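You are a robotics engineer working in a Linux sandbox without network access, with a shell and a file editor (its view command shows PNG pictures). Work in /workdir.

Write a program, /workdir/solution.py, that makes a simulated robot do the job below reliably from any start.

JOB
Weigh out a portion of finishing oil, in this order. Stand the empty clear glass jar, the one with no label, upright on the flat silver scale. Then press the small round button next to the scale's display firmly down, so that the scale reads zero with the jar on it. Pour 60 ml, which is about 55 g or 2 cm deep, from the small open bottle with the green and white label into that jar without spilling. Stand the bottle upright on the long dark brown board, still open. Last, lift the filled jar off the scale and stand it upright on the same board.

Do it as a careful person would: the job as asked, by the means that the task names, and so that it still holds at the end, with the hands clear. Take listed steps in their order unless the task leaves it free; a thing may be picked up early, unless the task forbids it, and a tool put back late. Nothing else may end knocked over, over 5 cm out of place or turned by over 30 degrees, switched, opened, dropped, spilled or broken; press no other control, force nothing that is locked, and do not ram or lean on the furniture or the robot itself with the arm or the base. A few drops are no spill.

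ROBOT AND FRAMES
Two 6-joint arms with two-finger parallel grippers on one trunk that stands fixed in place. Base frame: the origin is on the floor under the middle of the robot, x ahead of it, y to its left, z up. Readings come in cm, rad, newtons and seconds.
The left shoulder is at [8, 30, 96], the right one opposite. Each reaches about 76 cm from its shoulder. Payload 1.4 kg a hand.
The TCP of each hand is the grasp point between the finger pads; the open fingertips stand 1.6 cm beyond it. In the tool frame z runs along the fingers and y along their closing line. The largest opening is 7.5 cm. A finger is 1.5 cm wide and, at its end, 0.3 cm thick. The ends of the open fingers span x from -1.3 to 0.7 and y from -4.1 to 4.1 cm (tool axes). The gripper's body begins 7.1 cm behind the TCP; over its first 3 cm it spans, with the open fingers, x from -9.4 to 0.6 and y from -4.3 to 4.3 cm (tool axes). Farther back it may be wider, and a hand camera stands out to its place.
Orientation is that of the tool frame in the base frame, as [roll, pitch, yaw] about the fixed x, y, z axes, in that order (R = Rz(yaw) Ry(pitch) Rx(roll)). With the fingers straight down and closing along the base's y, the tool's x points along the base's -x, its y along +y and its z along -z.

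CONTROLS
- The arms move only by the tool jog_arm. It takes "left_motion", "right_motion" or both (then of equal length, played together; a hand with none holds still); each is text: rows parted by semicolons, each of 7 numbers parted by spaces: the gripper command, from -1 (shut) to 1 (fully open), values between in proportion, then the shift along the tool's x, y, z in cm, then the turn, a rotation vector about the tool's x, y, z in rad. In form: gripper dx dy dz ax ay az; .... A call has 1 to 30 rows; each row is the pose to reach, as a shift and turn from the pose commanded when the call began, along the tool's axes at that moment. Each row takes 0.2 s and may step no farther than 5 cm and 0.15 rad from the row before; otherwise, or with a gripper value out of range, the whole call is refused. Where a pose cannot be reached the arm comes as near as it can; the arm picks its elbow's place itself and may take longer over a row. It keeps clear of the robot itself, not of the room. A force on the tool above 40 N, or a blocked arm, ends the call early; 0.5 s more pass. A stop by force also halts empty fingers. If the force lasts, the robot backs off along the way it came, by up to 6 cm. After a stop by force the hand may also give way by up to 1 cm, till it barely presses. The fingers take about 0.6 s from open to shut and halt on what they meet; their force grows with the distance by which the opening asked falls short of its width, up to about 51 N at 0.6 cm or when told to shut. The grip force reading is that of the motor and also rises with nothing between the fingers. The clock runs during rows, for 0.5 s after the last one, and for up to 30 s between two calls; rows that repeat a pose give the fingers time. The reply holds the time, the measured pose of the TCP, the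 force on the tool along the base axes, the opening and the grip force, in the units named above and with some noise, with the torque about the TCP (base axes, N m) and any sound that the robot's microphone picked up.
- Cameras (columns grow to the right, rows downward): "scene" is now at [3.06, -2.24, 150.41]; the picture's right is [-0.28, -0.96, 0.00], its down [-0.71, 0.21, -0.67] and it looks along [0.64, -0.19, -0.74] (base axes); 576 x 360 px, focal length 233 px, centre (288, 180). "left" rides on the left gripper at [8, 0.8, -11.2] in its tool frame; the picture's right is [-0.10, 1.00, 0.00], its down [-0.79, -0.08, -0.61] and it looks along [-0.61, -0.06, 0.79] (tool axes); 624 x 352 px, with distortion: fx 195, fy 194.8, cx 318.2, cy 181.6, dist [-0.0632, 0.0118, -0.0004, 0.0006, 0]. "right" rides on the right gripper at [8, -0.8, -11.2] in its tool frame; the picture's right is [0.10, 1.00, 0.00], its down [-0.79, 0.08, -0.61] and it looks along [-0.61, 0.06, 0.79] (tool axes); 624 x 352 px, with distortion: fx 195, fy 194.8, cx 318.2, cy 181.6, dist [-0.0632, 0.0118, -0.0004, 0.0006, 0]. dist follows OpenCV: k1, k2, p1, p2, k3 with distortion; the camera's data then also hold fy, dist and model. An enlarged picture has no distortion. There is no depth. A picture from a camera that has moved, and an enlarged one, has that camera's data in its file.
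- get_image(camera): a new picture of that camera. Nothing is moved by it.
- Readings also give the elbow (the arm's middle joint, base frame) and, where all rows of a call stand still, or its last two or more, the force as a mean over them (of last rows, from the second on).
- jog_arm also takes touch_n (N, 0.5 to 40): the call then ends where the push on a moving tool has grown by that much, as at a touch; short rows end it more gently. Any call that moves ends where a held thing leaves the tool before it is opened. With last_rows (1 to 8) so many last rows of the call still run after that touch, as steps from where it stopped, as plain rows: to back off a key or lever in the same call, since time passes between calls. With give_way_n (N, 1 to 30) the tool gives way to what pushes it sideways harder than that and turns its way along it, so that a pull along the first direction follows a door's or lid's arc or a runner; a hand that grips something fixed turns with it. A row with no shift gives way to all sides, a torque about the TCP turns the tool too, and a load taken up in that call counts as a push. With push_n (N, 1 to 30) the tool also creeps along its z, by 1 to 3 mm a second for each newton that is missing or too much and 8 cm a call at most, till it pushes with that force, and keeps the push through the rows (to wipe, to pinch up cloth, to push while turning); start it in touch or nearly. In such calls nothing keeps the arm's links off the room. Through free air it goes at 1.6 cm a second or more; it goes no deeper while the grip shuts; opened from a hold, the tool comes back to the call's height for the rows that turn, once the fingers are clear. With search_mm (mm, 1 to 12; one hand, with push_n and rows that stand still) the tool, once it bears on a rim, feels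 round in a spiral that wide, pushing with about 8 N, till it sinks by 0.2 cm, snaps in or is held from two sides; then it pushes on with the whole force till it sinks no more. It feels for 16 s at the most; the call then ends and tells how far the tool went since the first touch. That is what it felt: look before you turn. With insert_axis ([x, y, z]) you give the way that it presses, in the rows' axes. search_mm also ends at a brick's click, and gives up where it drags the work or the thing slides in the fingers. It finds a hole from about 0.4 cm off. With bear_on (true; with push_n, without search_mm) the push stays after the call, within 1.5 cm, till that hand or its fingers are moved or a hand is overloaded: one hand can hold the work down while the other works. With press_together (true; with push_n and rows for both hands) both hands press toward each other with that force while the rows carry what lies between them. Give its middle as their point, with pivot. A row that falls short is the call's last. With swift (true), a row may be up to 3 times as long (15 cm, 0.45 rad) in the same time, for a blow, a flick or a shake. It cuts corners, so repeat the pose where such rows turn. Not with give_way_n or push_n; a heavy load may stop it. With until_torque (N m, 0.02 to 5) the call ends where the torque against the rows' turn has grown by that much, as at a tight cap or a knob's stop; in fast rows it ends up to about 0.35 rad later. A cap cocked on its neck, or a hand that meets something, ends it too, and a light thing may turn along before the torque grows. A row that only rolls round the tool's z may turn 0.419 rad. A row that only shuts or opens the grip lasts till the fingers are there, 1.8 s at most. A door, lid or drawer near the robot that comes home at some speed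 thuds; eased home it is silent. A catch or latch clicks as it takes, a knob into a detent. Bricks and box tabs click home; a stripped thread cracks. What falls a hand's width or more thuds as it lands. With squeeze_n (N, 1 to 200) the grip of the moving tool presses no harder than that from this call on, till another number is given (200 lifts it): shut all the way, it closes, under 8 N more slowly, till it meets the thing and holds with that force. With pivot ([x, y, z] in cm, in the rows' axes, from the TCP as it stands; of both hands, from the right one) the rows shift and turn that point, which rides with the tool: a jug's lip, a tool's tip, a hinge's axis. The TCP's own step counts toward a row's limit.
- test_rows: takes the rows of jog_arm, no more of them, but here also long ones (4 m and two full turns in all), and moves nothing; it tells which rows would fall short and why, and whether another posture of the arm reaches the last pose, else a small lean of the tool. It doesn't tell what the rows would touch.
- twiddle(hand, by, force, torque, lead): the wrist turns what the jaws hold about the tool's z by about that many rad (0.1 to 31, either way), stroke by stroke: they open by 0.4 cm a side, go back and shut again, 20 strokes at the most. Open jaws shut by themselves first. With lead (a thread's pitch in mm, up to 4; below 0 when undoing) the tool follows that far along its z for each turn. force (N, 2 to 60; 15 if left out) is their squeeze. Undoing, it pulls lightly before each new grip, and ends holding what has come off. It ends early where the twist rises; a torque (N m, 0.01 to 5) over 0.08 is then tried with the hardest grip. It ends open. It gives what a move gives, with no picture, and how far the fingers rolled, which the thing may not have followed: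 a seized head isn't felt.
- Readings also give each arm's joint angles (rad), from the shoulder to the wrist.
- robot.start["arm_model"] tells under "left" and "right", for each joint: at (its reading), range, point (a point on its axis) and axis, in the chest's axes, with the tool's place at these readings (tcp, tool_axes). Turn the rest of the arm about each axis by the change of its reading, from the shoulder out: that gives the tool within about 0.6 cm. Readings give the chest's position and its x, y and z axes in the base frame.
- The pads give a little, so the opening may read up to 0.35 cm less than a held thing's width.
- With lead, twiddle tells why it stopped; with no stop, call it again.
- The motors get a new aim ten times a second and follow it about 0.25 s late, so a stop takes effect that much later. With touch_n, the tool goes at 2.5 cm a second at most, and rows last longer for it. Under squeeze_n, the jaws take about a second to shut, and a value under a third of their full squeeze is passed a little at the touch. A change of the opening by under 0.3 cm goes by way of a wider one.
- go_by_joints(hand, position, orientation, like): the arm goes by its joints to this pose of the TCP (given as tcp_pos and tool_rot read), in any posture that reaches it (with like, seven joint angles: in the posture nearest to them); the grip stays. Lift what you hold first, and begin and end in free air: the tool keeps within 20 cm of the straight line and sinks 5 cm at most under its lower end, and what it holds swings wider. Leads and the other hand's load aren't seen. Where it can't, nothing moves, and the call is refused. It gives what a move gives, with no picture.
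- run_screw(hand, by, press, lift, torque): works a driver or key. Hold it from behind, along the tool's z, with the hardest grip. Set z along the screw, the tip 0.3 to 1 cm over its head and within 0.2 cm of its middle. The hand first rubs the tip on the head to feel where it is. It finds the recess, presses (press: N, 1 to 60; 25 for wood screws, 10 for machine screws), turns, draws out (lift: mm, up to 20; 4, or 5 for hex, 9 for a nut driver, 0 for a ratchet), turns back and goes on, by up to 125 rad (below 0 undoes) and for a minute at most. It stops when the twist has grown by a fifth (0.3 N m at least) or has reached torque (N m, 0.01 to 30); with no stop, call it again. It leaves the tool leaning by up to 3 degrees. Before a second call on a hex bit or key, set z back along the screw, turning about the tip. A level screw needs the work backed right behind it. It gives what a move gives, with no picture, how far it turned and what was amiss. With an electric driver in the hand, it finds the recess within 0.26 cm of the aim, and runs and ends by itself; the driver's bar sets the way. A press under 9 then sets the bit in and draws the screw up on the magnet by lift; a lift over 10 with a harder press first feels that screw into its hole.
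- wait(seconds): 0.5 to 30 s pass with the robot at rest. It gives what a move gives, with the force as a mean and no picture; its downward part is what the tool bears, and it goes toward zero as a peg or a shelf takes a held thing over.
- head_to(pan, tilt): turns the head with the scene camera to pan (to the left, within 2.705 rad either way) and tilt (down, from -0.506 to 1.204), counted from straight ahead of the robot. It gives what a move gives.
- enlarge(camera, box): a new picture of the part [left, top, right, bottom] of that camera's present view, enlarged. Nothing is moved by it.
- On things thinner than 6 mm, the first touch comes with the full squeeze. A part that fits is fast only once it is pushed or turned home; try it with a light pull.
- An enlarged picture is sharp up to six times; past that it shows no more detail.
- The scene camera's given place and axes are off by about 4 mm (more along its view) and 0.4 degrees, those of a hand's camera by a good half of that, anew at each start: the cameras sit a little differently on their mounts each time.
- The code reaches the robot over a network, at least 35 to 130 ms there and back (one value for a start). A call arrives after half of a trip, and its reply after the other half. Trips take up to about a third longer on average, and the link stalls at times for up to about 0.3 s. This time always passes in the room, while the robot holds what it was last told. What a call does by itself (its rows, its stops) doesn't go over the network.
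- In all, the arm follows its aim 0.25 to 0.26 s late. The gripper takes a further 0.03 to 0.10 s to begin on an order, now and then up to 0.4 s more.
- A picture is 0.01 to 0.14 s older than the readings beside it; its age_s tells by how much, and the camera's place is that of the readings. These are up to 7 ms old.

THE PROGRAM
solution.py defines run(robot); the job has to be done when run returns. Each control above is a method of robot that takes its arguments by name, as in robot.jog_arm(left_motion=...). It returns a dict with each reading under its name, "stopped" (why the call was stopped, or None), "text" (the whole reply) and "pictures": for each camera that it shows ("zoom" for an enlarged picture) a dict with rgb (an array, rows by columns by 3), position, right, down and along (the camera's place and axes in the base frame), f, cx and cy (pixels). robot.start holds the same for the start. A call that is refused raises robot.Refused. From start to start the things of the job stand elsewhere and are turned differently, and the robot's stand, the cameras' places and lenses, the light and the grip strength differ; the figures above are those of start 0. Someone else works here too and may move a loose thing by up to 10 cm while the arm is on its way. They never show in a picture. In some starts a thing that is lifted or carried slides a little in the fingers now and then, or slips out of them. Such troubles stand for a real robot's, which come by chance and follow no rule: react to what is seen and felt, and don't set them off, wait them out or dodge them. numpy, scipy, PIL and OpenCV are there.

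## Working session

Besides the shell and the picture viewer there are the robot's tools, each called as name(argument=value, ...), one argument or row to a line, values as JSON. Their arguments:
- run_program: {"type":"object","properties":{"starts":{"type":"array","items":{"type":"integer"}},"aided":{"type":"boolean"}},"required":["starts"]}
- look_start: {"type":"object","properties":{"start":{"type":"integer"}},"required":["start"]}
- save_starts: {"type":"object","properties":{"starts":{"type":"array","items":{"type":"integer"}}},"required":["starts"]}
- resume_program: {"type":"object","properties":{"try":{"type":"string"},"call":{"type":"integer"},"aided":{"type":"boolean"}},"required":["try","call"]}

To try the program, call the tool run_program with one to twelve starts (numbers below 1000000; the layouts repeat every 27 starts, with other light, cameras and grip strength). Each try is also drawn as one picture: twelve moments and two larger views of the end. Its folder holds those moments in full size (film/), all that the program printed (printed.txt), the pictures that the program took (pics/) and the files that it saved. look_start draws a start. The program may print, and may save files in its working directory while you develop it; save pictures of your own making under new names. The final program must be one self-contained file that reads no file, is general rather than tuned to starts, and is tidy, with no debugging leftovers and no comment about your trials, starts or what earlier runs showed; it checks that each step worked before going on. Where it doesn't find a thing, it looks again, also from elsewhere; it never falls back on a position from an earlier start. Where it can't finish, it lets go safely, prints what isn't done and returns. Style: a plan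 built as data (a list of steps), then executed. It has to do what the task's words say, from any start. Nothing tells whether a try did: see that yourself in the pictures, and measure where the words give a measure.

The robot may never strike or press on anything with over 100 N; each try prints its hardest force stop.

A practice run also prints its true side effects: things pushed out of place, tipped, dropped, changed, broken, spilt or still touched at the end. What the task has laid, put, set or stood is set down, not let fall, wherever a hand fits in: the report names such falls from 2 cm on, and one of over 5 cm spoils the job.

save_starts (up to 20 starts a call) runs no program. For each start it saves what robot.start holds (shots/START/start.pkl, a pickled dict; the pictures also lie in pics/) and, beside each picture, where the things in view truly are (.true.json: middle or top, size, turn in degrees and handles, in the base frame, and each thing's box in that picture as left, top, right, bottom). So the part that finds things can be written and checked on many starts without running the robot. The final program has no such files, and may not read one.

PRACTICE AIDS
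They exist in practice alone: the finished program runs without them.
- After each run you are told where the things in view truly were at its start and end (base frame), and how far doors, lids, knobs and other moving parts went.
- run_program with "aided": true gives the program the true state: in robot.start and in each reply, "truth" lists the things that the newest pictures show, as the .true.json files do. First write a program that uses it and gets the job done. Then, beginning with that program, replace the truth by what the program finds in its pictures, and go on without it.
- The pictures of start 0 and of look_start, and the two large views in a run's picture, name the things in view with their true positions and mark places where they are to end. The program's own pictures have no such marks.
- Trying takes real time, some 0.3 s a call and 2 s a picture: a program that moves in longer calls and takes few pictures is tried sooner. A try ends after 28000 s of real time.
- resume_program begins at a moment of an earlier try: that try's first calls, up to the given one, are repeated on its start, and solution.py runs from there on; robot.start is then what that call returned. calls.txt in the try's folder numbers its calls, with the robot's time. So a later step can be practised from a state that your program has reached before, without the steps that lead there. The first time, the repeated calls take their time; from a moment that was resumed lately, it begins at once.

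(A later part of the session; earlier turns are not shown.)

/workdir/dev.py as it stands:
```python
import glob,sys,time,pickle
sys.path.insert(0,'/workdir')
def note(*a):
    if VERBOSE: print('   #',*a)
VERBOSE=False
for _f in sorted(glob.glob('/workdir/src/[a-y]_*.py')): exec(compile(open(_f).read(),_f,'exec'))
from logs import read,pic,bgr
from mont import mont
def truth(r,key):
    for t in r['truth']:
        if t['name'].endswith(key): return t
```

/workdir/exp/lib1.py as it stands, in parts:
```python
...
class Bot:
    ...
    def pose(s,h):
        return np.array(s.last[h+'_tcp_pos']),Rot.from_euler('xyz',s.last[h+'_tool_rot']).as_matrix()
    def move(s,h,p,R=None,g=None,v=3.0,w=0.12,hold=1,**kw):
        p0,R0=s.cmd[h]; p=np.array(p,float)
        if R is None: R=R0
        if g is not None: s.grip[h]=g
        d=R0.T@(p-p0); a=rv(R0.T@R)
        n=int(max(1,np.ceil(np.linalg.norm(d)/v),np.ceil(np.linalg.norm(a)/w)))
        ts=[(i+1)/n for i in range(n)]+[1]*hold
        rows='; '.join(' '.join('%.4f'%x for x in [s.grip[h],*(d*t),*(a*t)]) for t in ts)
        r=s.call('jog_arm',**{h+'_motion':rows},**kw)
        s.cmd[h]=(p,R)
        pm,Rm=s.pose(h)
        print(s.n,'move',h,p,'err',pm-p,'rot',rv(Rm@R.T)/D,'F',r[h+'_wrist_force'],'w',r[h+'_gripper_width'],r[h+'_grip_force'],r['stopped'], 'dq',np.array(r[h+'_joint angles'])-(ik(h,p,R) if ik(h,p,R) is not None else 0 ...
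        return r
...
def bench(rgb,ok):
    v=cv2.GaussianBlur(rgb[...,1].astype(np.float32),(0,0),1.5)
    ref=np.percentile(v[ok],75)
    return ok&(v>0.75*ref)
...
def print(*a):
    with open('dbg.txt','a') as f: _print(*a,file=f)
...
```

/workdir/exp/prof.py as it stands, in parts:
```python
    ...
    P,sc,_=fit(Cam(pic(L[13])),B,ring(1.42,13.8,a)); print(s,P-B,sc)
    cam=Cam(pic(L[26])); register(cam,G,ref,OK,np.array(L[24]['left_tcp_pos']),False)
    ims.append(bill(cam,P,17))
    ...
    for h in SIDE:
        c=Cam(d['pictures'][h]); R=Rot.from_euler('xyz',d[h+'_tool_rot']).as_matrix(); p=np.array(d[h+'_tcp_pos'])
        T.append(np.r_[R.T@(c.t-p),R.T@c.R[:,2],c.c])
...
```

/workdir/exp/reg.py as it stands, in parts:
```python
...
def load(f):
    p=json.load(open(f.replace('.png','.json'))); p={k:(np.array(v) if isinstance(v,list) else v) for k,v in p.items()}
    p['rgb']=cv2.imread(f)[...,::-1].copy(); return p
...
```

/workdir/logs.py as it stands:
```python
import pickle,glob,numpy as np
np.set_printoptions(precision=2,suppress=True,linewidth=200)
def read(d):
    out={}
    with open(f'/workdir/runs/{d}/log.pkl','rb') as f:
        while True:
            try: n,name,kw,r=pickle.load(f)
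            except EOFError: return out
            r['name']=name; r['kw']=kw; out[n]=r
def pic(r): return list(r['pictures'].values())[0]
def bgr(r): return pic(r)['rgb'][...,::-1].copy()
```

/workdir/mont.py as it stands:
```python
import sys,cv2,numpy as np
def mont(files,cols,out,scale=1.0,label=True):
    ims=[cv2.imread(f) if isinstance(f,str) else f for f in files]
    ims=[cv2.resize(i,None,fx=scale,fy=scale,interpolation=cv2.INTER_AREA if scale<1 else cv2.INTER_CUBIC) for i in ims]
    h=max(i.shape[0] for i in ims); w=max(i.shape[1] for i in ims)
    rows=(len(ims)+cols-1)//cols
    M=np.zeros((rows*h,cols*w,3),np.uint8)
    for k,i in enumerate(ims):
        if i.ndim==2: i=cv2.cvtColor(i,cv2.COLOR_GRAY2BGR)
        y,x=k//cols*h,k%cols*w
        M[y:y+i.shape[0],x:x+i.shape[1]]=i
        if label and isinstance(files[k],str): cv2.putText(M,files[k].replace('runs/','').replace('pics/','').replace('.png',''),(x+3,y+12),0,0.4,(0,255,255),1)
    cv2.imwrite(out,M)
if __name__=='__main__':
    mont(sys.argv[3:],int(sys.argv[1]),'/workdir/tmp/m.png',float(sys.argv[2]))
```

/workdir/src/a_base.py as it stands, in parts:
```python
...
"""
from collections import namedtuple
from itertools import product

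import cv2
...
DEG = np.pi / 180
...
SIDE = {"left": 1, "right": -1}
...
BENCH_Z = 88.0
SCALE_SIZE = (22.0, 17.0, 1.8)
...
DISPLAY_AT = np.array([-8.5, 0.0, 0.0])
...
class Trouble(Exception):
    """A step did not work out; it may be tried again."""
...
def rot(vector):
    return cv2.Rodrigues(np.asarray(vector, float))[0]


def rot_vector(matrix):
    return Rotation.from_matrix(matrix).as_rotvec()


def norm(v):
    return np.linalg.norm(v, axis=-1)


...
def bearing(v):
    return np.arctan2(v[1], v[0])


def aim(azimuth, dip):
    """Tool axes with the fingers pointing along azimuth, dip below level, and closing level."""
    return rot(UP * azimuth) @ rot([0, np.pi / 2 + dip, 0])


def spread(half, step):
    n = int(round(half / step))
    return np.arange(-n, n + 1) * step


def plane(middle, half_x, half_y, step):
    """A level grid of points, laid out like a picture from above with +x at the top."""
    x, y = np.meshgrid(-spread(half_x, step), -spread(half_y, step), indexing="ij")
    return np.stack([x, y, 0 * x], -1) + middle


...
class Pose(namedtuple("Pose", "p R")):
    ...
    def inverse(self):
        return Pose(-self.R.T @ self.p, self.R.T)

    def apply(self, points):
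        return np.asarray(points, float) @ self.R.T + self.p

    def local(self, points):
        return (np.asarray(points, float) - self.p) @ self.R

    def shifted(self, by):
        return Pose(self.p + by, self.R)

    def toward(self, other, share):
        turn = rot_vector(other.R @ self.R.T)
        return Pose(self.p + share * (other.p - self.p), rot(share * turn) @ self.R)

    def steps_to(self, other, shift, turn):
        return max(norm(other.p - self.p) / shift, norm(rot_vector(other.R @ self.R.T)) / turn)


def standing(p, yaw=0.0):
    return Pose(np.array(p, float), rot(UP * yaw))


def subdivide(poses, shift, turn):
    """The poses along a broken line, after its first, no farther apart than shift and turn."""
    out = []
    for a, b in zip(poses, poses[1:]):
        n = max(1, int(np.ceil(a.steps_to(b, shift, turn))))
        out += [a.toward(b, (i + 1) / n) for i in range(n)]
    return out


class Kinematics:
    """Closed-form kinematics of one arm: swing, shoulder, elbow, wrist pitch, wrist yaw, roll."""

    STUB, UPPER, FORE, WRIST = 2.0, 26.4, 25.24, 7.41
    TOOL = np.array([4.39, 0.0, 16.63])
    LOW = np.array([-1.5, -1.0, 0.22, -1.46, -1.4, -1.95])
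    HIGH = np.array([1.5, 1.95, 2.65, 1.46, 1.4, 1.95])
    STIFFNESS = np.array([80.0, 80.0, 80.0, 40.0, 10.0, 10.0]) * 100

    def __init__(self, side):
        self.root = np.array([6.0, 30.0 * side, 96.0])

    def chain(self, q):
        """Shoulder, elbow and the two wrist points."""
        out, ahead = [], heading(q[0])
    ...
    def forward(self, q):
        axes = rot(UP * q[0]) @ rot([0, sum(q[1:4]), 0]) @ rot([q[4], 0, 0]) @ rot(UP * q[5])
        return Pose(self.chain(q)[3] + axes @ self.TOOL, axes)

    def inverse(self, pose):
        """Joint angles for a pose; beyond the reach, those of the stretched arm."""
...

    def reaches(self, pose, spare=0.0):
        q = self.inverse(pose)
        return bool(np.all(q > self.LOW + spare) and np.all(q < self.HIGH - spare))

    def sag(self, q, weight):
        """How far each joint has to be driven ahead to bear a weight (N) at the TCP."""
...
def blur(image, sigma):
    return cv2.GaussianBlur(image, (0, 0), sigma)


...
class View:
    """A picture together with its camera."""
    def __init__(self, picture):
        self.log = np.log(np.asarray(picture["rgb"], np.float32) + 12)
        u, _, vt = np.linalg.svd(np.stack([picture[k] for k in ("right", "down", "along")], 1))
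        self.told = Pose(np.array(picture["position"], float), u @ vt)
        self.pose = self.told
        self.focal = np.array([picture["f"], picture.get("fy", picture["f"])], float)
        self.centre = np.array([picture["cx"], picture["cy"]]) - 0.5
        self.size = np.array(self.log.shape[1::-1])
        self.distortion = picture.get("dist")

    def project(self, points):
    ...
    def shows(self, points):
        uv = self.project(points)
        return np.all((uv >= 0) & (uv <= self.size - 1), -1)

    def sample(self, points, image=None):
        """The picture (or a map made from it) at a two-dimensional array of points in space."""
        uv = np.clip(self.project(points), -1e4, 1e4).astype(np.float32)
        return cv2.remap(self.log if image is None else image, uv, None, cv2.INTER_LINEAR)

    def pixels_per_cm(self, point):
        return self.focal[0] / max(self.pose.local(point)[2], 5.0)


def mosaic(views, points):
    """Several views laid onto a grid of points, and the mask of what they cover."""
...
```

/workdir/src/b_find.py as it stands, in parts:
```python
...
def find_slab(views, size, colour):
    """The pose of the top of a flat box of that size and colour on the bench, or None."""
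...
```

View /workdir/tmp/m.png

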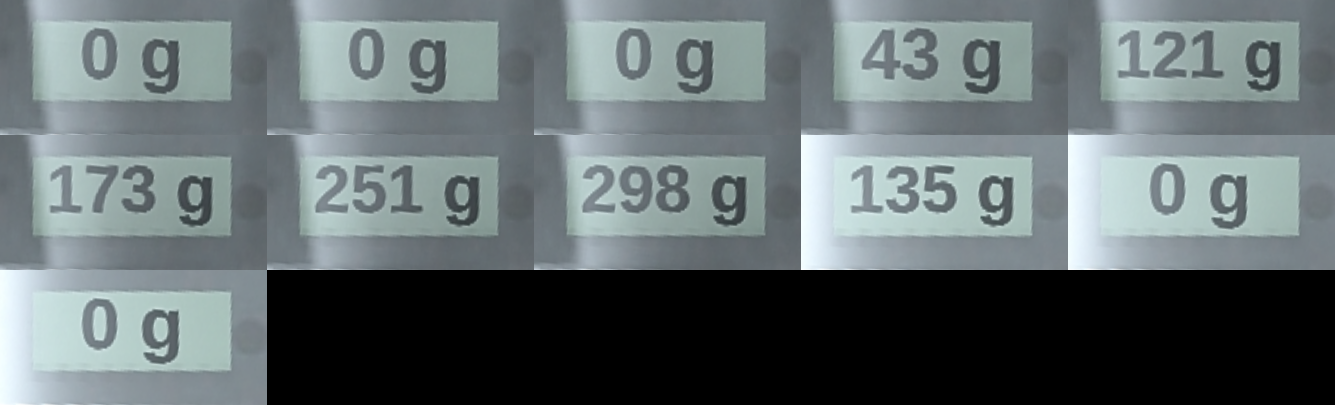

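View /workdir/tmp/m2.png

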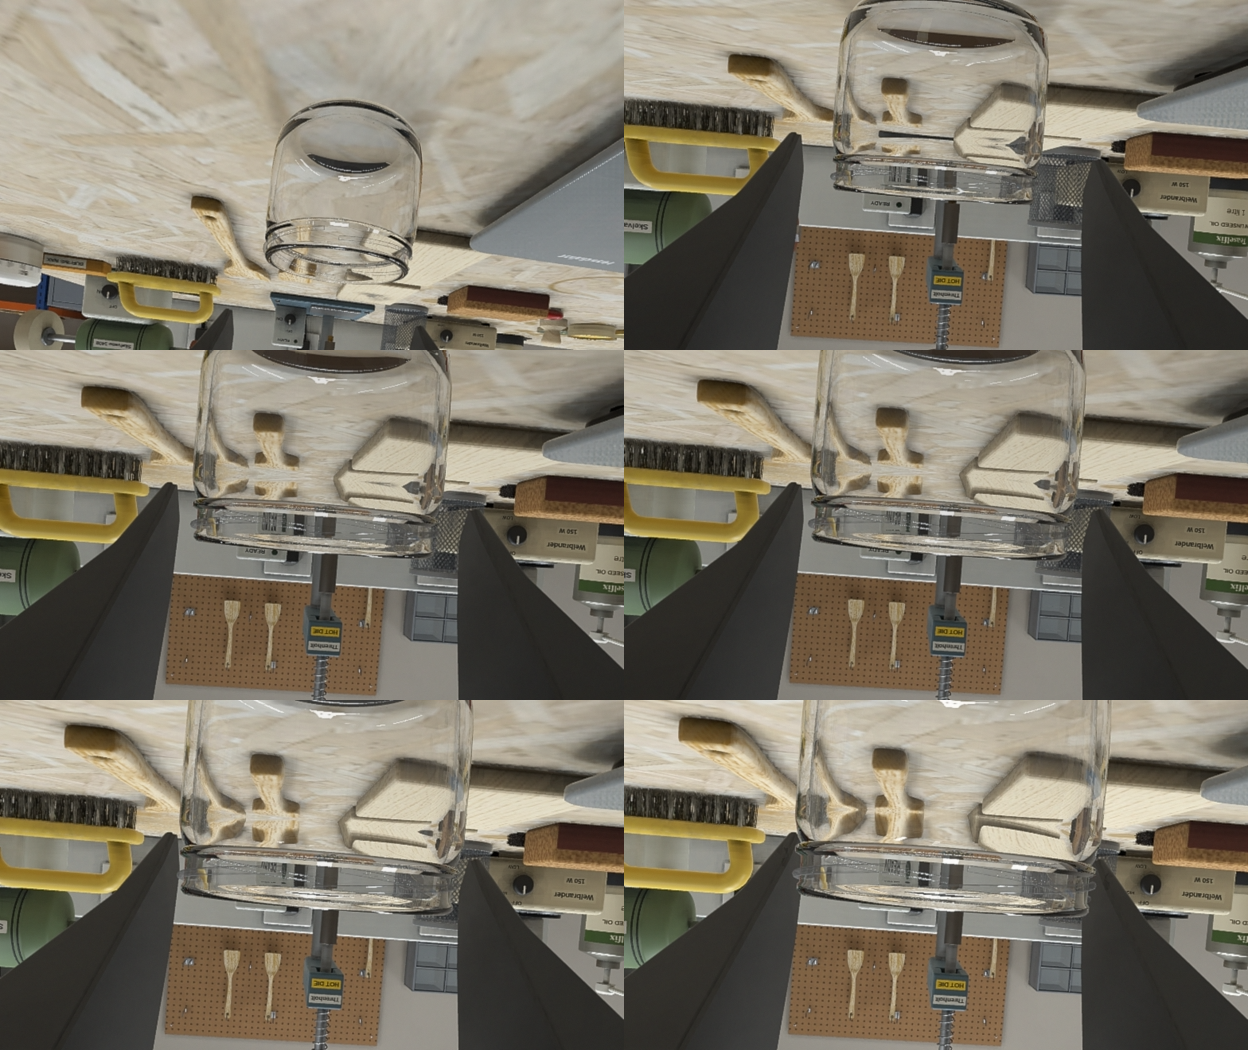

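```bash
cd /workdir && cat > exp/glyph.py <<'E'
exec(open('/workdir/dev.py').read())
M=read('005_start0')
V=[View(pic(M[i])) for i in range(7,12)]
G={}
for n,txt in ((41,'0g'),(82,'0g'),(45,'43g'),(47,'121g'),(49,'173g'),(51,'251g'),(53,'298g'),(60,'135g')):
    v=View(pic(M[n])); sc=globals().get('sc') or find_slab(V,SCALE_SIZE,scale_colour)
    g=np.exp(v.sample(plane(sc.apply(DISPLAY_AT),2,4,0.02))[...,1])
    hi=cv2.dilate(g,np.ones((121,1))); sub=g[38:143]; ink=(1-g/hi)
    m=(ink>0.15).astype(np.uint8); m[:38]=0; m[143:]=0; m[:,:60]=0; m[:,335:]=0
    k,lab,st,cen=cv2.connectedComponentsWithStats(m); ids=sorted([i for i in range(1,k) if st[i,4]>300],key=lambda i:st[i,0])
    print(txt,[tuple(st[i,:4].tolist()) for i in ids])
    s=0.945 if len(txt)==4 else 1
    for ch,i in zip(txt,ids):
        x,y,w,h=st[i,:4]; a=(lab==i).astype(np.float32)
        t=cv2.getRectSubPix(a,(int(round(56*s)),int(round(84*s))),(x+w/2-.5,y+h/2-.5))
        G.setdefault(ch,[]).append(cv2.resize(t,(8,12),interpolation=cv2.INTER_AREA))
G['6']=[G['9'][0][::-1,::-1]]
for r in range(12): print(' '.join(''.join('.-+#'[int(round(v*3))] for v in np.mean(G[c],0)[r]) for c in '0123456789g'))
E
python3 exp/glyph.py
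```

```text
0g [(123, 41, 54, 79), (213, 57, 57, 84)]
0g [(123, 41, 54, 79), (212, 58, 58, 83)]
43g [(91, 41, 116, 79), (242, 57, 58, 84)]
121g [(74, 45, 50, 72), (128, 45, 50, 72), (185, 44, 50, 73), (266, 59, 53, 79)]
173g [(75, 44, 49, 73), (129, 44, 49, 73), (182, 44, 52, 74), (266, 59, 53, 79)]
251g [(72, 44, 50, 72), (128, 44, 51, 73), (185, 44, 50, 73), (266, 59, 53, 79)]
298g [(72, 43, 50, 73), (128, 45, 50, 72), (182, 43, 53, 75), (266, 59, 53, 79)]
135g [(75, 44, 49, 73), (127, 45, 51, 73), (182, 44, 53, 74), (266, 59, 53, 79)]
..-+--.. ...--... ...---.. ..-++--- ---...-+ .------. ...---.. ------+- ..-++-.. ..----.. .-+#+-++
.+####+. .-###-.. .+####+. .######- ###..+## -######- .-####+. +######+ .#####+. .+####+. -#######
-##--##- -####-.. -##++##- +##--##+ ##+.-##+ -##----. .##++##- --+++##+ +##--##+ -##++##- +##..###
+#+..+#+ ++-##-.. -#+..+#+ +++..+#+ ##+.-++. -##..... -##..+-. ....-##. +##..##+ +#+..##+ ##+..+##
+#+..+#+ ...##-.. .....##+ ---.-##+ -##..... -##+#+-. +#+-+-.. ....##-. -##--##- +#+..+#+ ##+..+##
##+..+#+ ...##-.. ....+##. ---++#+- -#+....# +######- +######. ...+#+.. .+####+. -##--##+ ##+..+##
+#+..+#+ ...##-.. ...###-. ---++##+ +#+....+ -++--##+ +##--##- ...##-.. -##++##- .######+ +##--###
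+#+..+#+ ...##-.. .-###-.. .----+#+ +##+.... .....+## +#+..+#+ ..+##... +#+..+#+ ..-+-+#+ -#######
-#+..##+ ...##-.. .##+.... -++--+## ####+#+. ++-..+#+ +##..+#+ ..##+... ##+..+## .-+..##- .-++-+##
-##++##. ---##+-. +##++++- -##--##+ +##.-##+ +##++##- -##++##- .-##-... +##--##+ -##++##. -+#..##+
.+####-. +######+ +######+ -+#####- +##..+## .+####+. .+####+. .-##-... .#####+. .+####-. -######-
..-+-... ------+. -------- .--++-.. .--...-+ ..-+--.. ..----.. ..-+.... ...---.. ..---... .-+#++-.
```

```bash
cd /workdir && sed -i "s/^    k,lab,st,cen=cv2/    if txt=='43g': m[:,150:152]=0\n    k,lab,st,cen=cv2/; /print(txt/d" exp/glyph.py && python3 exp/glyph.py > tmp/glyphs.txt && cat tmp/glyphs.txt && python3 - <<'E'
g=open('/workdir/tmp/glyphs.txt').read()
open('/workdir/src/c_display.py','w').write('''# ---------------------------------------------------------------- reading the display

GLYPHS = """
'''+g+'''"""


def read_grams(view, display):
    """The number on the display at that pose, or None where it is not plainly legible."""
    cell, pitch = 0.14 / 3, 25
    grey = blur(view.sample(display.apply(plane(np.zeros(3), 1.9, 5.0, cell)))[..., 1], 1.0)
    words = GLYPHS.split()
    fits = []
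    for i in range(11):
        ink = np.array([[".-+#".index(c) for c in word] for word in words[i::11]], np.float32)
        fits.append(cv2.matchTemplate(grey, cv2.resize(-ink, None, fx=3, fy=3), cv2.TM_CCOEFF_NORMED))
    fits = np.array(fits)
    fits[10, :, :fits.shape[2] // 2] = 0
    _, best, _, (col, row) = cv2.minMaxLoc(fits[10])
    note("g", round(best, 2), col, row)
    if best < 0.7:
        return None
    digits = ""
    for place in col - 38 - pitch * np.arange(3):
        scores = fits[:10, max(row - 11, 0):max(row - 3, 1), max(place - 4, 0):place + 7].max((1, 2))
        note("digit", scores.argmax(), np.sort(scores)[-2:])
        if scores.max() < 0.72:
            break
        digits = str(scores.argmax()) + digits
    return int(digits) if digits else None


''')
E
cat > src/d_sense.py <<'E'
# ---------------------------------------------------------------- the robot's senses

class Link:
    """The robot's controls, with its newest readings."""

    def __init__(self, robot):
        self.robot, self.readings = robot, robot.start

    def call(self, control, **arguments):
        try:
            reply = getattr(self.robot, control)(**arguments)
        except self.robot.Refused as refusal:
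            raise Trouble(f"{control} was refused: {refusal}") from refusal
        if "left_tcp_pos" in reply:
            self.readings = reply
        return reply

    def picture(self, camera):
        return View(self.call("get_image", camera=camera)["pictures"][camera])

    def enlarged(self, camera, whole, pixel, factor):
        size = np.round(whole.size / factor)
        corner = np.round(np.clip(pixel - size / 2, 0, whole.size - size))
        box = [int(v) for v in (*corner, *(corner + size))]
        return View(self.call("enlarge", camera=camera, box=box)["pictures"]["zoom"])


class Head:
    PAN, TILT, SURVEY_FOCAL = -0.1, 0.85, 880.0

    def __init__(self, link):
        self.link, self.whole = link, None

    def turn(self, by=0.0):
        self.link.call("head_to", pan=self.PAN + by, tilt=self.TILT)
        self.link.call("wait", seconds=0.5)
        self.whole = self.link.picture("scene")

    def close_up(self, point, width=36.0):
        factor = self.whole.size[0] / (width * self.whole.pixels_per_cm(point))
        return self.link.enlarged("scene", self.whole, self.whole.project(point), min(factor, 6))

    def survey(self):
        """One large sharp view of the bench, joined from six enlarged pictures."""
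        factor = self.SURVEY_FOCAL / self.whole.focal[0]
        tiles = [self.link.enlarged("scene", self.whole, self.whole.centre + np.array(at) / factor, factor)
                 for at in product((-564, 564, 0), (-174, 174))]
        joined = copy(tiles[0])
        joined.size = np.array([1660, 700])
        joined.centre, joined.focal = joined.size / 2, np.full(2, self.SURVEY_FOCAL)
        rays = (np.stack(np.meshgrid(*map(np.arange, joined.size)), -1) - joined.centre) / joined.focal
        joined.log = mosaic(tiles, joined.pose.apply(80 * np.insert(rays, 2, 1, -1)))[0]
        return joined


class BenchGrain:
    """The pattern of the bench top as the head saw it; it tells where a hand's camera really is."""

    CELL, HALF = 0.15, 13

    def __init__(self, survey):
        self.points = plane([66, -3, BENCH_Z], 38, 66, self.CELL)
        self.grain = self.pattern(survey, survey.shows(self.points))[0]

    def pattern(self, view, usable):
        image = view.sample(self.points)
        grey, green = 0.7 * image[..., 2] + 0.3 * image[..., 1], blur(image[..., 1], 1.5)
        if usable.any():
            usable = usable & (green > np.percentile(green[usable], 75) - 0.27)
        mask = usable.astype(np.float32)
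        fine, coarse = (blur(grey * mask, s) / (blur(mask, s) + 1e-4) for s in (1.3, 6))
        return np.clip(fine - coarse, -0.08, 0.08) * mask, mask

    def matches(self, view, reach):
        """Points of the bench, and the pixels at which the view shows them."""
        rays = self.points - view.pose.p
        sharp = norm(rays) ** 2 < 0.8 * view.focal[0] * np.abs(rays[..., 2])
        grain, mask = self.pattern(view, view.shows(self.points) & sharp)
        half, wide = self.HALF, self.HALF + reach
        whole = cv2.blur(mask, (2 * half + 1,) * 2)[wide:-wide:11, wide:-wide:11] > 0.93
        true, seen = [], []
        for i, j in np.argwhere(whole) * 11 + wide:
            fit = cv2.matchTemplate(self.grain[i - wide:i + wide + 1, j - wide:j + wide + 1],
                                    grain[i - half:i + half + 1, j - half:j + half + 1], cv2.TM_CCOEFF_NORMED)
            _, best, _, (col, row) = cv2.minMaxLoc(fit)
            if best > 0.5 and 0 < row < 2 * reach and 0 < col < 2 * reach:
                before, after = fit[[row - 1, row], [col, col - 1]], fit[[row + 1, row], [col, col + 1]]
                peak = np.array([row, col]) + 0.5 * (before - after) / (before + after - 2 * best - 1e-6)
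                true.append(self.points[i, j] - self.CELL * np.append(peak - reach, 0))
                seen.append(self.points[i, j])
        return np.reshape(true, (-1, 3)), view.project(np.reshape(seen, (-1, 3)))

    def register(self, view, doubt):
        """The shift and turn of the camera that fit the grain, and their covariance; or None.

        doubt is their covariance before the picture.
        """
        trial, root = copy(view), np.linalg.cholesky(doubt)
        chance, x = np.random.default_rng(0), np.zeros(6)

        def moved(by):
            trial.pose = view.pose.nudged(root @ by)
            return trial

        for reach, limit in ((30, 3.0), (10, 1.5), (5, 1.0)):
            points, pixels = self.matches(moved(x), reach)
            if len(points) < 12:
                return None
            miss, slopes = linearise(lambda by: moved(by).project(points) - pixels, x)
            drawn = chance.integers(len(points), size=(600, 3))
            a, b = slopes[drawn].reshape(-1, 6, 6), miss[drawn].reshape(-1, 6, 1)
            steps = -np.linalg.solve(a.mT @ a + np.eye(6), a.mT @ b + x[:, None])[..., 0]
            agree = norm(miss + np.einsum("mij,nj->nmi", slopes, steps)) < limit
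            x = x + steps[agree.sum(1).argmax()]
            for _ in range(6):
                miss, slopes = linearise(lambda by: moved(by).project(points) - pixels, x)
                weights = 1 / (1 + (norm(miss) / limit) ** 2) ** 2
                firmness = np.einsum("m,mij,mik->jk", weights, slopes, slopes) + np.eye(6)
                x = x - np.linalg.solve(firmness, np.einsum("m,mij,mi->j", weights, slopes, miss) + x)
        fitting = np.sum(norm(miss) < 0.6)
        note("register", len(points), fitting, np.median(norm(miss)).round(2), "chi", norm(x).round(1), (root @ x)[:3], (root @ x)[3:] / DEG)
        if fitting < max(15, 0.5 * len(points)) or norm(x) > 6:
            return None
        return root @ x, root @ np.linalg.inv(firmness) @ root.T


E
python3 - <<'E'
import re
p='/workdir/src/a_base.py'; s=open(p).read()
s=s.replace("from collections import namedtuple\n","from collections import namedtuple\nfrom copy import copy\n")
s=s.replace('''    def toward(self, other, share):
        turn = rot_vector(other.R @ self.R.T)
        return Pose(self.p + share * (other.p - self.p), rot(share * turn) @ self.R)

    def steps_to(self, other, shift, turn):
        return max(norm(other.p - self.p) / shift, norm(rot_vector(other.R @ self.R.T)) / turn)
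''','''    def nudged(self, change):
        """The pose after a shift and a turn, given as six numbers."""
        return Pose(self.p + change[:3], rot(change[3:]) @ self.R)

    def change_to(self, other):
        return np.r_[other.p - self.p, rot_vector(other.R @ self.R.T)]
''')
s=s.replace('''        n = max(1, int(np.ceil(a.steps_to(b, shift, turn))))
        out += [a.toward(b, (i + 1) / n) for i in range(n)]
    return out
''','''        change = a.change_to(b)
        n = int(max(norm(change[:3]) / shift, norm(change[3:]) / turn)) + 1
        out += [a.nudged(change * (i + 1) / n) for i in range(n)]
    return out


def linearise(function, x):
    """A function's value at x, and its slopes along the last axis."""
    value = function(x)
    return value, np.stack([(function(x + 1e-3 * e) - value) / 1e-3 for e in np.eye(len(x))], -1)
''')
open(p,'w').write(s)
E
cat > /tmp/a.py <<'E'
exec(open('/workdir/dev.py').read())
M=read('005_start0'); K=read('006_start0')
V=[View(pic(M[i])) for i in range(7,12)]
sc=find_slab(V,SCALE_SIZE,scale_colour)
VERBOSE=True
for n in (41,45,47,53,60): print(read_grams(View(pic(M[n])),sc@standing(DISPLAY_AT)))
for h in SIDE:
    k=Kinematics(SIDE[h])
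    for n in (1,9,19,28):
        r=K[n]; P=Pose(np.array(r[h+'_tcp_pos']),Rotation.from_euler('xyz',r[h+'_tool_rot']).as_matrix()); q=k.inverse(P)
        print(h,q,r[h+'_joint angles'],np.abs(k.forward(q).change_to(P)).max().round(5),k.forward(q+k.sag(q,1.35)).p-P.p)
print(pickle.load(open('shots/3/start.pkl','rb'))['arm_model']['left'])
E
python3 /tmp/a.py
```

```text
..-+--.. ...--... ...---.. ..-++-.. ....---. .------. ...---.. ------+- ..-++-.. ..----.. .-+#+-++
.+####+. .-###-.. .+####+. .+####+. ...-###. -######- .-####+. +######+ .#####+. .+####+. -#######
-##--##- -####-.. -##++##- +##-+##- ...####. -##----. .##++##- --+++##+ +##--##+ -##++##- +##..###
+#+..+#+ ++-##-.. -#+..+#+ -+-..##+ ..+###+. -##..... -##..+-. ....-##. +##..##+ +#+..##+ ##+..+##
+#+..+#+ ...##-.. .....##+ ....-##- .-#+-##. -##+#+-. +#+-+-.. ....##-. -##--##- +#+..+#+ ##+..+##
##+..+#+ ...##-.. ....+##. ..-###-. .##--##. +######- +######. ...+#+.. .+####+. -##--##+ ##+..+##
+#+..+#+ ...##-.. ...###-. ..-####- +#-.-#+. -++--##+ +##--##- ...##-.. -##++##- .######+ +##--###
+#+..+#+ ...##-.. .-###-.. .....+#+ ##+++##+ .....+## +#+..+#+ ..+##... +#+..+#+ ..-+-+#+ -#######
-#+..##+ ...##-.. .##+.... +#+..+## ######## ++-..+#+ +##..+#+ ..##+... ##+..+## .-+..##- .-++-+##
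-##++##. ---##+-. +##++++- +##++##+ --..+##. +##++##- -##++##- .-##-... +##--##+ -##++##. -++..##+
.+####-. +######+ +######+ .+#####. ....-##. .+####+. .+####+. .-##-... .#####+. .+####-. -######-
..-+-... ------+. -------- ..----.. .....--. ..-+--.. ..----.. ..-+.... ...---.. ..---... .-+#++-.
   # g 0.89 113 23
   # digit 0 [0.74 0.92]
   # digit 3 [0.13 0.13]
0
   # g 0.87 126 23
   # digit 3 [0.69 0.94]
   # digit 4 [0.48 0.95]
   # digit 0 [0.15 0.24]
43
   # g 0.78 135 23
   # digit 1 [0.56 0.92]
   # digit 2 [0.71 0.91]
   # digit 1 [0.52 0.91]
121
   # g 0.77 135 22
   # digit 8 [0.8  0.87]
   # digit 9 [0.66 0.91]
   # digit 2 [0.69 0.91]
298
   # g 0.78 135 23
   # digit 5 [0.81 0.89]
   # digit 3 [0.7  0.89]
   # digit 1 [0.56 0.91]
135
left [ 0.62 -0.22  1.58  0.83  0.    0.01] [-0.618, -0.22, 0.0, 1.817, 0.592, 1.569, -0.009] 0.0 [0.08 0.06 0.61]
left [ 0.62 -0.22  1.58  0.83  0.    0.01] [-0.618, -0.222, 0.0, 1.819, 0.592, 1.569, -0.009] 0.0 [0.08 0.06 0.61]
left [-0.37  0.92  0.72  0.33  0.01 -0.02] [0.374, 0.922, 0.0, 0.96, 0.089, 1.557, 0.023] 0.0 [ 0.17 -0.07  1.24]
left [-0.51  1.15  0.08  0.74 -0.18  0.23] [0.51, 1.166, 0.0, 0.279, 0.52, 1.752, -0.227] 0.0 [0.04 0.02 1.25]
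right [-0.63 -0.22  1.55  0.85 -0.04 -0.01] [-0.63, -0.22, 0.0, 1.784, 0.614, 1.532, -0.014] 0.0 [ 0.07 -0.04  0.61]
right [ 0.05  0.68  0.67  1.24 -0.16 -0.25] [0.052, 0.677, 0.0, 0.904, 0.997, 1.414, -0.251] 0.0 [0.13 0.04 0.65]
right [ 0.05  0.68  0.66  1.24 -0.16 -0.25] [0.054, 0.679, 0.0, 0.901, 0.997, 1.414, -0.251] 0.0 [0.13 0.04 0.65]
right [ 0.05  0.68  0.66  1.24 -0.16 -0.25] [0.054, 0.679, 0.0, 0.901, 0.998, 1.414, -0.251] 0.0 [0.13 0.04 0.65]
{'at': [0.00436, 0.13736, 0.0, 2.06455, 0.9341, 1.56486, -0.00506], 'range': [[-2.58309, 3.01942], [-1.53589, 2.05949], [0.0, 0.0], [0.03491, 3.05433], [-1.53589, 1.53589], [0.03491, 3.10669], [-2.05949, 2.05949]], 'point': [[6.0, 30.0, -4.09], [8.0, 29.99, 0.0], [8.0, 29.99, 0.0], [11.61, 29.97, 26.15], [34.94, 29.87, 16.54], [38.93, 29.86, 9.16], [35.0, 29.85, 5.61]], 'axis': [[0.0, 0.0, -1.0], [0.0043, 1.0, 0.0], [0.0, 0.0, 0.0], [0.0043, 1.0, 0.0], [0.0043, 1.0, 0.0], [1.0, -0.0043, 0.0056], [-0.0056, 0.0059, 1.0]], 'slides': [False, False, False, False, False, False, False], 'tcp': [30.67, 29.82, -7.51], 'tool_axes': [[-0.9999, 0.0093, -0.0057], [0.0093, 0.9999, -0.0059], [0.0056, -0.0059, -1.0]]}
```

```bash
cd /workdir && cat > src/e_arm.py <<'E'
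# ---------------------------------------------------------------- an arm

class Arm:
    """One arm with its gripper and camera. It takes and gives true poses, not those that it reads."""

    # How far friction keeps each joint behind its order.
    DRAG = np.array([0.0035, 0.0135, 0.007, 0.007, 0.005, 0.004])
    # Usual size of the errors: of the six joints, then shift, turn and stretch of the head's frame.
    ERROR_SIZES = np.repeat([0.015, 0.04, 0.8, 0.007, 0.01], [3, 3, 3, 3, 1])
    UNEXPLAINED = np.diag(np.repeat([0.1, 0.003], 3) ** 2)
    MIDDLE = np.array([60.0, 0.0, BENCH_Z])
    # Fingers, body, wrist and camera, in the tool's axes.
    SHAPE = np.array([*product((0.7, -1.3), (-4.1, 4.1), (1.6,)), *product((0.7, -4), (-5.4, 5.4), (-3.5, -6)),
                      *product((0.6, -4.4, -9.4), (-4.3, 0, 4.3), (-7.1, -10)),
                      *product((-0.9, -7.9), (-3.5, 3.5), (-14, -18, -22, -26)),
                      *product((6.7, 9.3), (-2, 2), (-11.2,))])

    def __init__(self, link, hand):
        self.link, self.hand, self.side = link, hand, SIDE[hand]
        self.kinematics = Kinematics(self.side)
        self.errors, self.doubt = np.zeros(13), np.eye(13)
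        self.sense, self.jaws = np.zeros(6), 1.0
        self.held, self.grip = None, None
        self.order = self.order_for(self.joints())
        self.whole = View(link.robot.start["pictures"][hand])
        self.mount = self.order.inverse() @ self.whole.pose
        self.rest = Pose(np.array([37.0, 52 * self.side, 110]), aim(35 * DEG * self.side, 35 * DEG))

    def reading(self, name):
        return self.link.readings[f"{self.hand}_{name}"]

    def joints(self):
        axes = Rotation.from_euler("xyz", self.reading("tool_rot")).as_matrix()
        return self.kinematics.inverse(Pose(np.array(self.reading("tcp_pos")), axes))

    def pose(self, part=standing([0, 0, 0]), errors=None):
        """Where the tool, or a part given in its axes, is now."""
        e = self.ERROR_SIZES * (self.errors if errors is None else errors)
        p, axes = self.kinematics.forward(self.joints() + e[:6]) @ part
        return Pose(self.MIDDLE + e[6:9], rot(e[9:12])) @ Pose((p - self.MIDDLE) * (1 + e[12]), axes)

    def joints_for(self, pose):
        e = self.ERROR_SIZES * self.errors
        p, axes = Pose(self.MIDDLE + e[6:9], rot(e[9:12])).inverse() @ pose
        return self.kinematics.inverse(Pose(self.MIDDLE + p / (1 + e[12]), axes)) - e[:6]

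    def reaches(self, pose):
        return self.kinematics.allows(self.joints_for(pose))

    def facing(self, point):
        return bearing(point - self.kinematics.root)

    def order_for(self, q):
        """The pose to order so that the soft, dragging joints come to rest at q."""
        weight = self.held.weight if self.held else 0.0
        return self.kinematics.forward(q + self.sense * self.DRAG + self.kinematics.sag(q, weight))

    def play(self, orders, **options):
        rows = subdivide([self.order, *orders], 4.5, 0.13)
        for first in range(0, len(rows), 30):
            back, part = self.order.inverse(), rows[first:first + 30]
            numbers = [(self.jaws, *(back @ row).p, *rot_vector((back @ row).R)) for row in part]
            text = "; ".join(" ".join(f"{v:.4f}" for v in row) for row in numbers)
            reply = self.link.call("jog_arm", **{f"{self.hand}_motion": text}, **options)
            self.order = part[-1]
            why = reply["stopped"] or next((key for key in reply if "out of reach" in key), None)
            if why:
                self.sense = np.zeros(6)
                self.order = self.order_for(self.joints())
                raise Trouble(f"the {self.hand} arm was stopped: {why}")

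    def go(self, *poses, pace=1.0, touching=False):
        """Move through the poses. Unless it is touching something, what it falls short is made up next time."""
        path = [self.pose()] + subdivide([self.pose(), *poses], 3.0 * pace, 0.11 * pace)
        if not touching:
            path[-1:] = subdivide(path[-2:], 0.8 * pace, 0.03 * pace)
        q, orders = self.joints(), []
        for wanted in map(self.joints_for, path[1:]):
            moving = np.abs(wanted - q) > 0.2 * self.DRAG
            self.sense = np.where(moving, np.sign(wanted - q), self.sense)
            q = np.where(moving, wanted, q)
            orders.append(self.order_for(wanted))
        self.play(orders + orders[-1:])
        note("go", self.hand, poses[-1].p, "off", self.pose().p - poses[-1].p, poses[-1].change_to(self.pose())[3:] / DEG, "w", self.reading("gripper_width"), "F", self.reading("wrist_force"))
        if not touching:
            self.order = self.order_for(self.joints())

    def settle(self, pose, within):
        """Go on correcting until the tool is that near to the pose along each of its axes."""
        for _ in range(6):
            if np.all(np.abs(pose.local(self.pose().p)) < within):
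                return
            self.go(pose, pace=0.3)

    def set_jaws(self, value, **options):
        self.jaws = value
        self.play([self.order] * 6, **options)

    def look(self, toward=None, factor=1.0):
        """A picture from the hand's camera; an enlarged one if a point to look toward is given."""
        self.whole.pose = self.pose(self.mount)
        if toward is None:
            view = self.link.picture(self.hand)
        else:
            view = self.link.enlarged(self.hand, self.whole, self.whole.project(toward), factor)
        view.pose = self.whole.pose
        return view

    def take_bearings(self, bench, view=None):
        """Learn the errors of the readings from a look at the bench; tells whether that worked."""
        view = view or self.look()
        slopes = linearise(lambda e: view.pose.change_to(self.pose(self.mount, e)), self.errors)[1]
        before = slopes @ self.doubt @ slopes.T + self.UNEXPLAINED
        found = bench.register(view, before)
        if found:
            gain = self.doubt @ slopes.T @ np.linalg.inv(before)
            self.errors = self.errors + gain @ found[0]
            self.doubt = self.doubt - gain @ (before - found[1]) @ gain.T
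        return bool(found)

    def find_fingertips(self, views):
        """Correct the camera's place on the hand by the outline of the open fingers."""
        view = copy(views[0])
        view.pose = self.mount
        grey = blur(np.max([v.log.mean(2) for v in views], 0), 0.7)
        grey = np.exp(np.minimum(grey, np.percentile(grey, 45)))
        z = np.linspace(-1.0, 1.2, 8)
        edge = np.r_[np.c_[0.6 + 0 * z, 4.32 - 0.18 * z, z], np.c_[0.68 * z - 1.8, 3.76 + 0 * z, z],
                     [[0.6, 3.86, 1.46]] * 3]
        outward = 0.08 * np.repeat([[0, 1, 0], [0, -1, 0], [0, 0, 2]], [8, 8, 3], 0)
        edge, outward = (np.r_[a, a * [1, -1, 1]] for a in (edge, outward))
        shifts = np.array(list(product(spread(0.7, 0.04), spread(0.7, 0.04), spread(0.7, 0.1)))) @ view.pose.R.T
        light, dark = (view.sample(edge + s * outward - shifts[:, None], grey).mean(1) for s in (1, -1))
        shift = shifts[np.argmax(light - dark)]
        note("fingertips", self.hand, shift, np.max(light - dark))
        self.mount = self.mount.shifted(shift)


E
python3 - <<'E'
p='/workdir/src/a_base.py'; s=open(p).read()
s=s.replace('''    def reaches(self, pose, spare=0.0):
        q = self.inverse(pose)
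        return bool(np.all(q > self.LOW + spare) and np.all(q < self.HIGH - spare))
''','''    def allows(self, q):
        return bool(np.all(q > self.LOW) and np.all(q < self.HIGH))
''')
s=s.replace("LOW = np.array([-1.5, -1.0, 0.22, -1.46, -1.4, -1.95])","LOW = np.array([-1.5, -1.0, 0.32, -1.2, -1.4, -2.0])")
s=s.replace("HIGH = np.array([1.5, 1.95, 2.65, 1.46, 1.4, 1.95])","HIGH = np.array([1.5, 1.95, 2.65, 1.7, 1.4, 2.0])")
s=s.replace('''        self.told = Pose(np.array(picture["position"], float), u @ vt)
        self.pose = self.told
''','''        self.pose = Pose(np.array(picture["position"], float), u @ vt)
''')
open(p,'w').write(s)
E
cat > /tmp/a.py <<'E'
exec(open('/workdir/dev.py').read())
VERBOSE=True
class R: pass
for s in (4,7):
    L=read(f'007_start{s}'); R.start=pickle.load(open(f'shots/{s}/start.pkl','rb'))
    for h in SIDE:
        V=[View(pic(r)) for n,r in L.items() if r['name']=='get_image' and r['kw']['camera']==h]
        for W in (V[:3],V[3:5],V[5:6],V[6:7],[View(R.start['pictures'][h])]):
            a=Arm(Link(R),h); a.find_fingertips(W)
for s in range(17):
    S=pickle.load(open(f'shots/{s}/start.pkl','rb')); print(s,S['left_tcp_pos'],S['right_tcp_pos'],S['right_tool_rot'])
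E
python3 /tmp/a.py
```

```text
   # fingertips left [-0.27 -0.07  0.29] 65.175156
   # fingertips left [-0.24 -0.06  0.32] 72.61766
   # fingertips left [-0.24 -0.06  0.32] 38.685944
   # fingertips left [-0.24 -0.06  0.32] 44.948807
   # fingertips left [-0.27 -0.07  0.29] 22.054554
   # fingertips right [-0.11 -0.15 -0.07] 58.724556
   # fingertips right [-0.14 -0.15  0.03] 59.750504
   # fingertips right [-0.08 -0.15 -0.05] 36.767063
   # fingertips right [-0.08 -0.15 -0.05] 42.886894
   # fingertips right [-0.11 -0.19 -0.07] 26.339901
   # fingertips left [ 0.05  0.17 -0.08] 59.236435
   # fingertips left [0.05 0.13 0.05] 65.50388
   # fingertips left [0.02 0.12 0.02] 40.198746
   # fingertips left [0.05 0.13 0.05] 44.393196
   # fingertips left [0.02 0.16 0.02] 20.819515
   # fingertips right [ 0.02 -0.12  0.02] 49.841248
   # fingertips right [ 0.02 -0.12  0.02] 52.302666
   # fingertips right [-0.01 -0.12  0.13] 39.5968
   # fingertips right [-0.01 -0.12  0.26] 33.319504
   # fingertips right [-0.04 -0.12  0.1 ] 23.851059
0 [39.67, 29.85, 88.58] [39.77, -30.17, 88.43] [-3.14, 0.002, 3.141]
1 [39.74, 30.03, 88.56] [27.68, -58.21, 88.26] [-3.138, -0.009, 3.14]
2 [39.76, 29.98, 88.64] [39.84, -30.17, 88.54] [3.14, 0.007, -3.142]
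3 [30.66, 29.83, 88.49] [30.58, -30.07, 88.43] [-3.135, 0.0, -3.133]
4 [30.49, 29.84, 88.84] [30.66, -30.04, 88.45] [-3.135, 0.003, -3.133]
5 [39.76, 29.94, 88.54] [29.2, -57.1, 88.75] [-3.122, 0.002, 3.14]
6 [40.03, 30.34, 88.83] [30.71, -30.15, 88.46] [-3.14, 0.007, 3.141]
7 [30.65, 30.02, 88.59] [39.71, -30.06, 88.53] [3.137, 0.002, -3.14]
8 [39.82, 30.13, 88.67] [39.61, -29.81, 88.55] [3.133, -0.001, -3.133]
9 [30.61, 29.82, 88.52] [28.35, -57.48, 88.64] [-3.124, -0.002, 3.137]
10 [39.77, 30.16, 88.52] [28.28, -57.56, 88.73] [-3.128, 0.007, 3.138]
11 [39.7, 29.96, 88.6] [39.79, -30.19, 88.54] [-3.136, 0.005, -3.138]
12 [39.46, 30.29, 89.14] [39.93, -30.03, 88.48] [3.133, 0.009, 3.142]
13 [39.75, 30.29, 88.53] [39.7, -30.3, 88.45] [-3.136, 0.002, 3.141]
14 [39.72, 29.98, 88.55] [39.72, -30.05, 88.48] [3.135, 0.002, -3.142]
15 [30.71, 29.95, 88.5] [30.57, -29.76, 88.45] [3.135, 0.002, -3.131]
16 [39.81, 30.08, 88.52] [39.72, -30.07, 88.44] [3.137, 0.0, -3.142]
```

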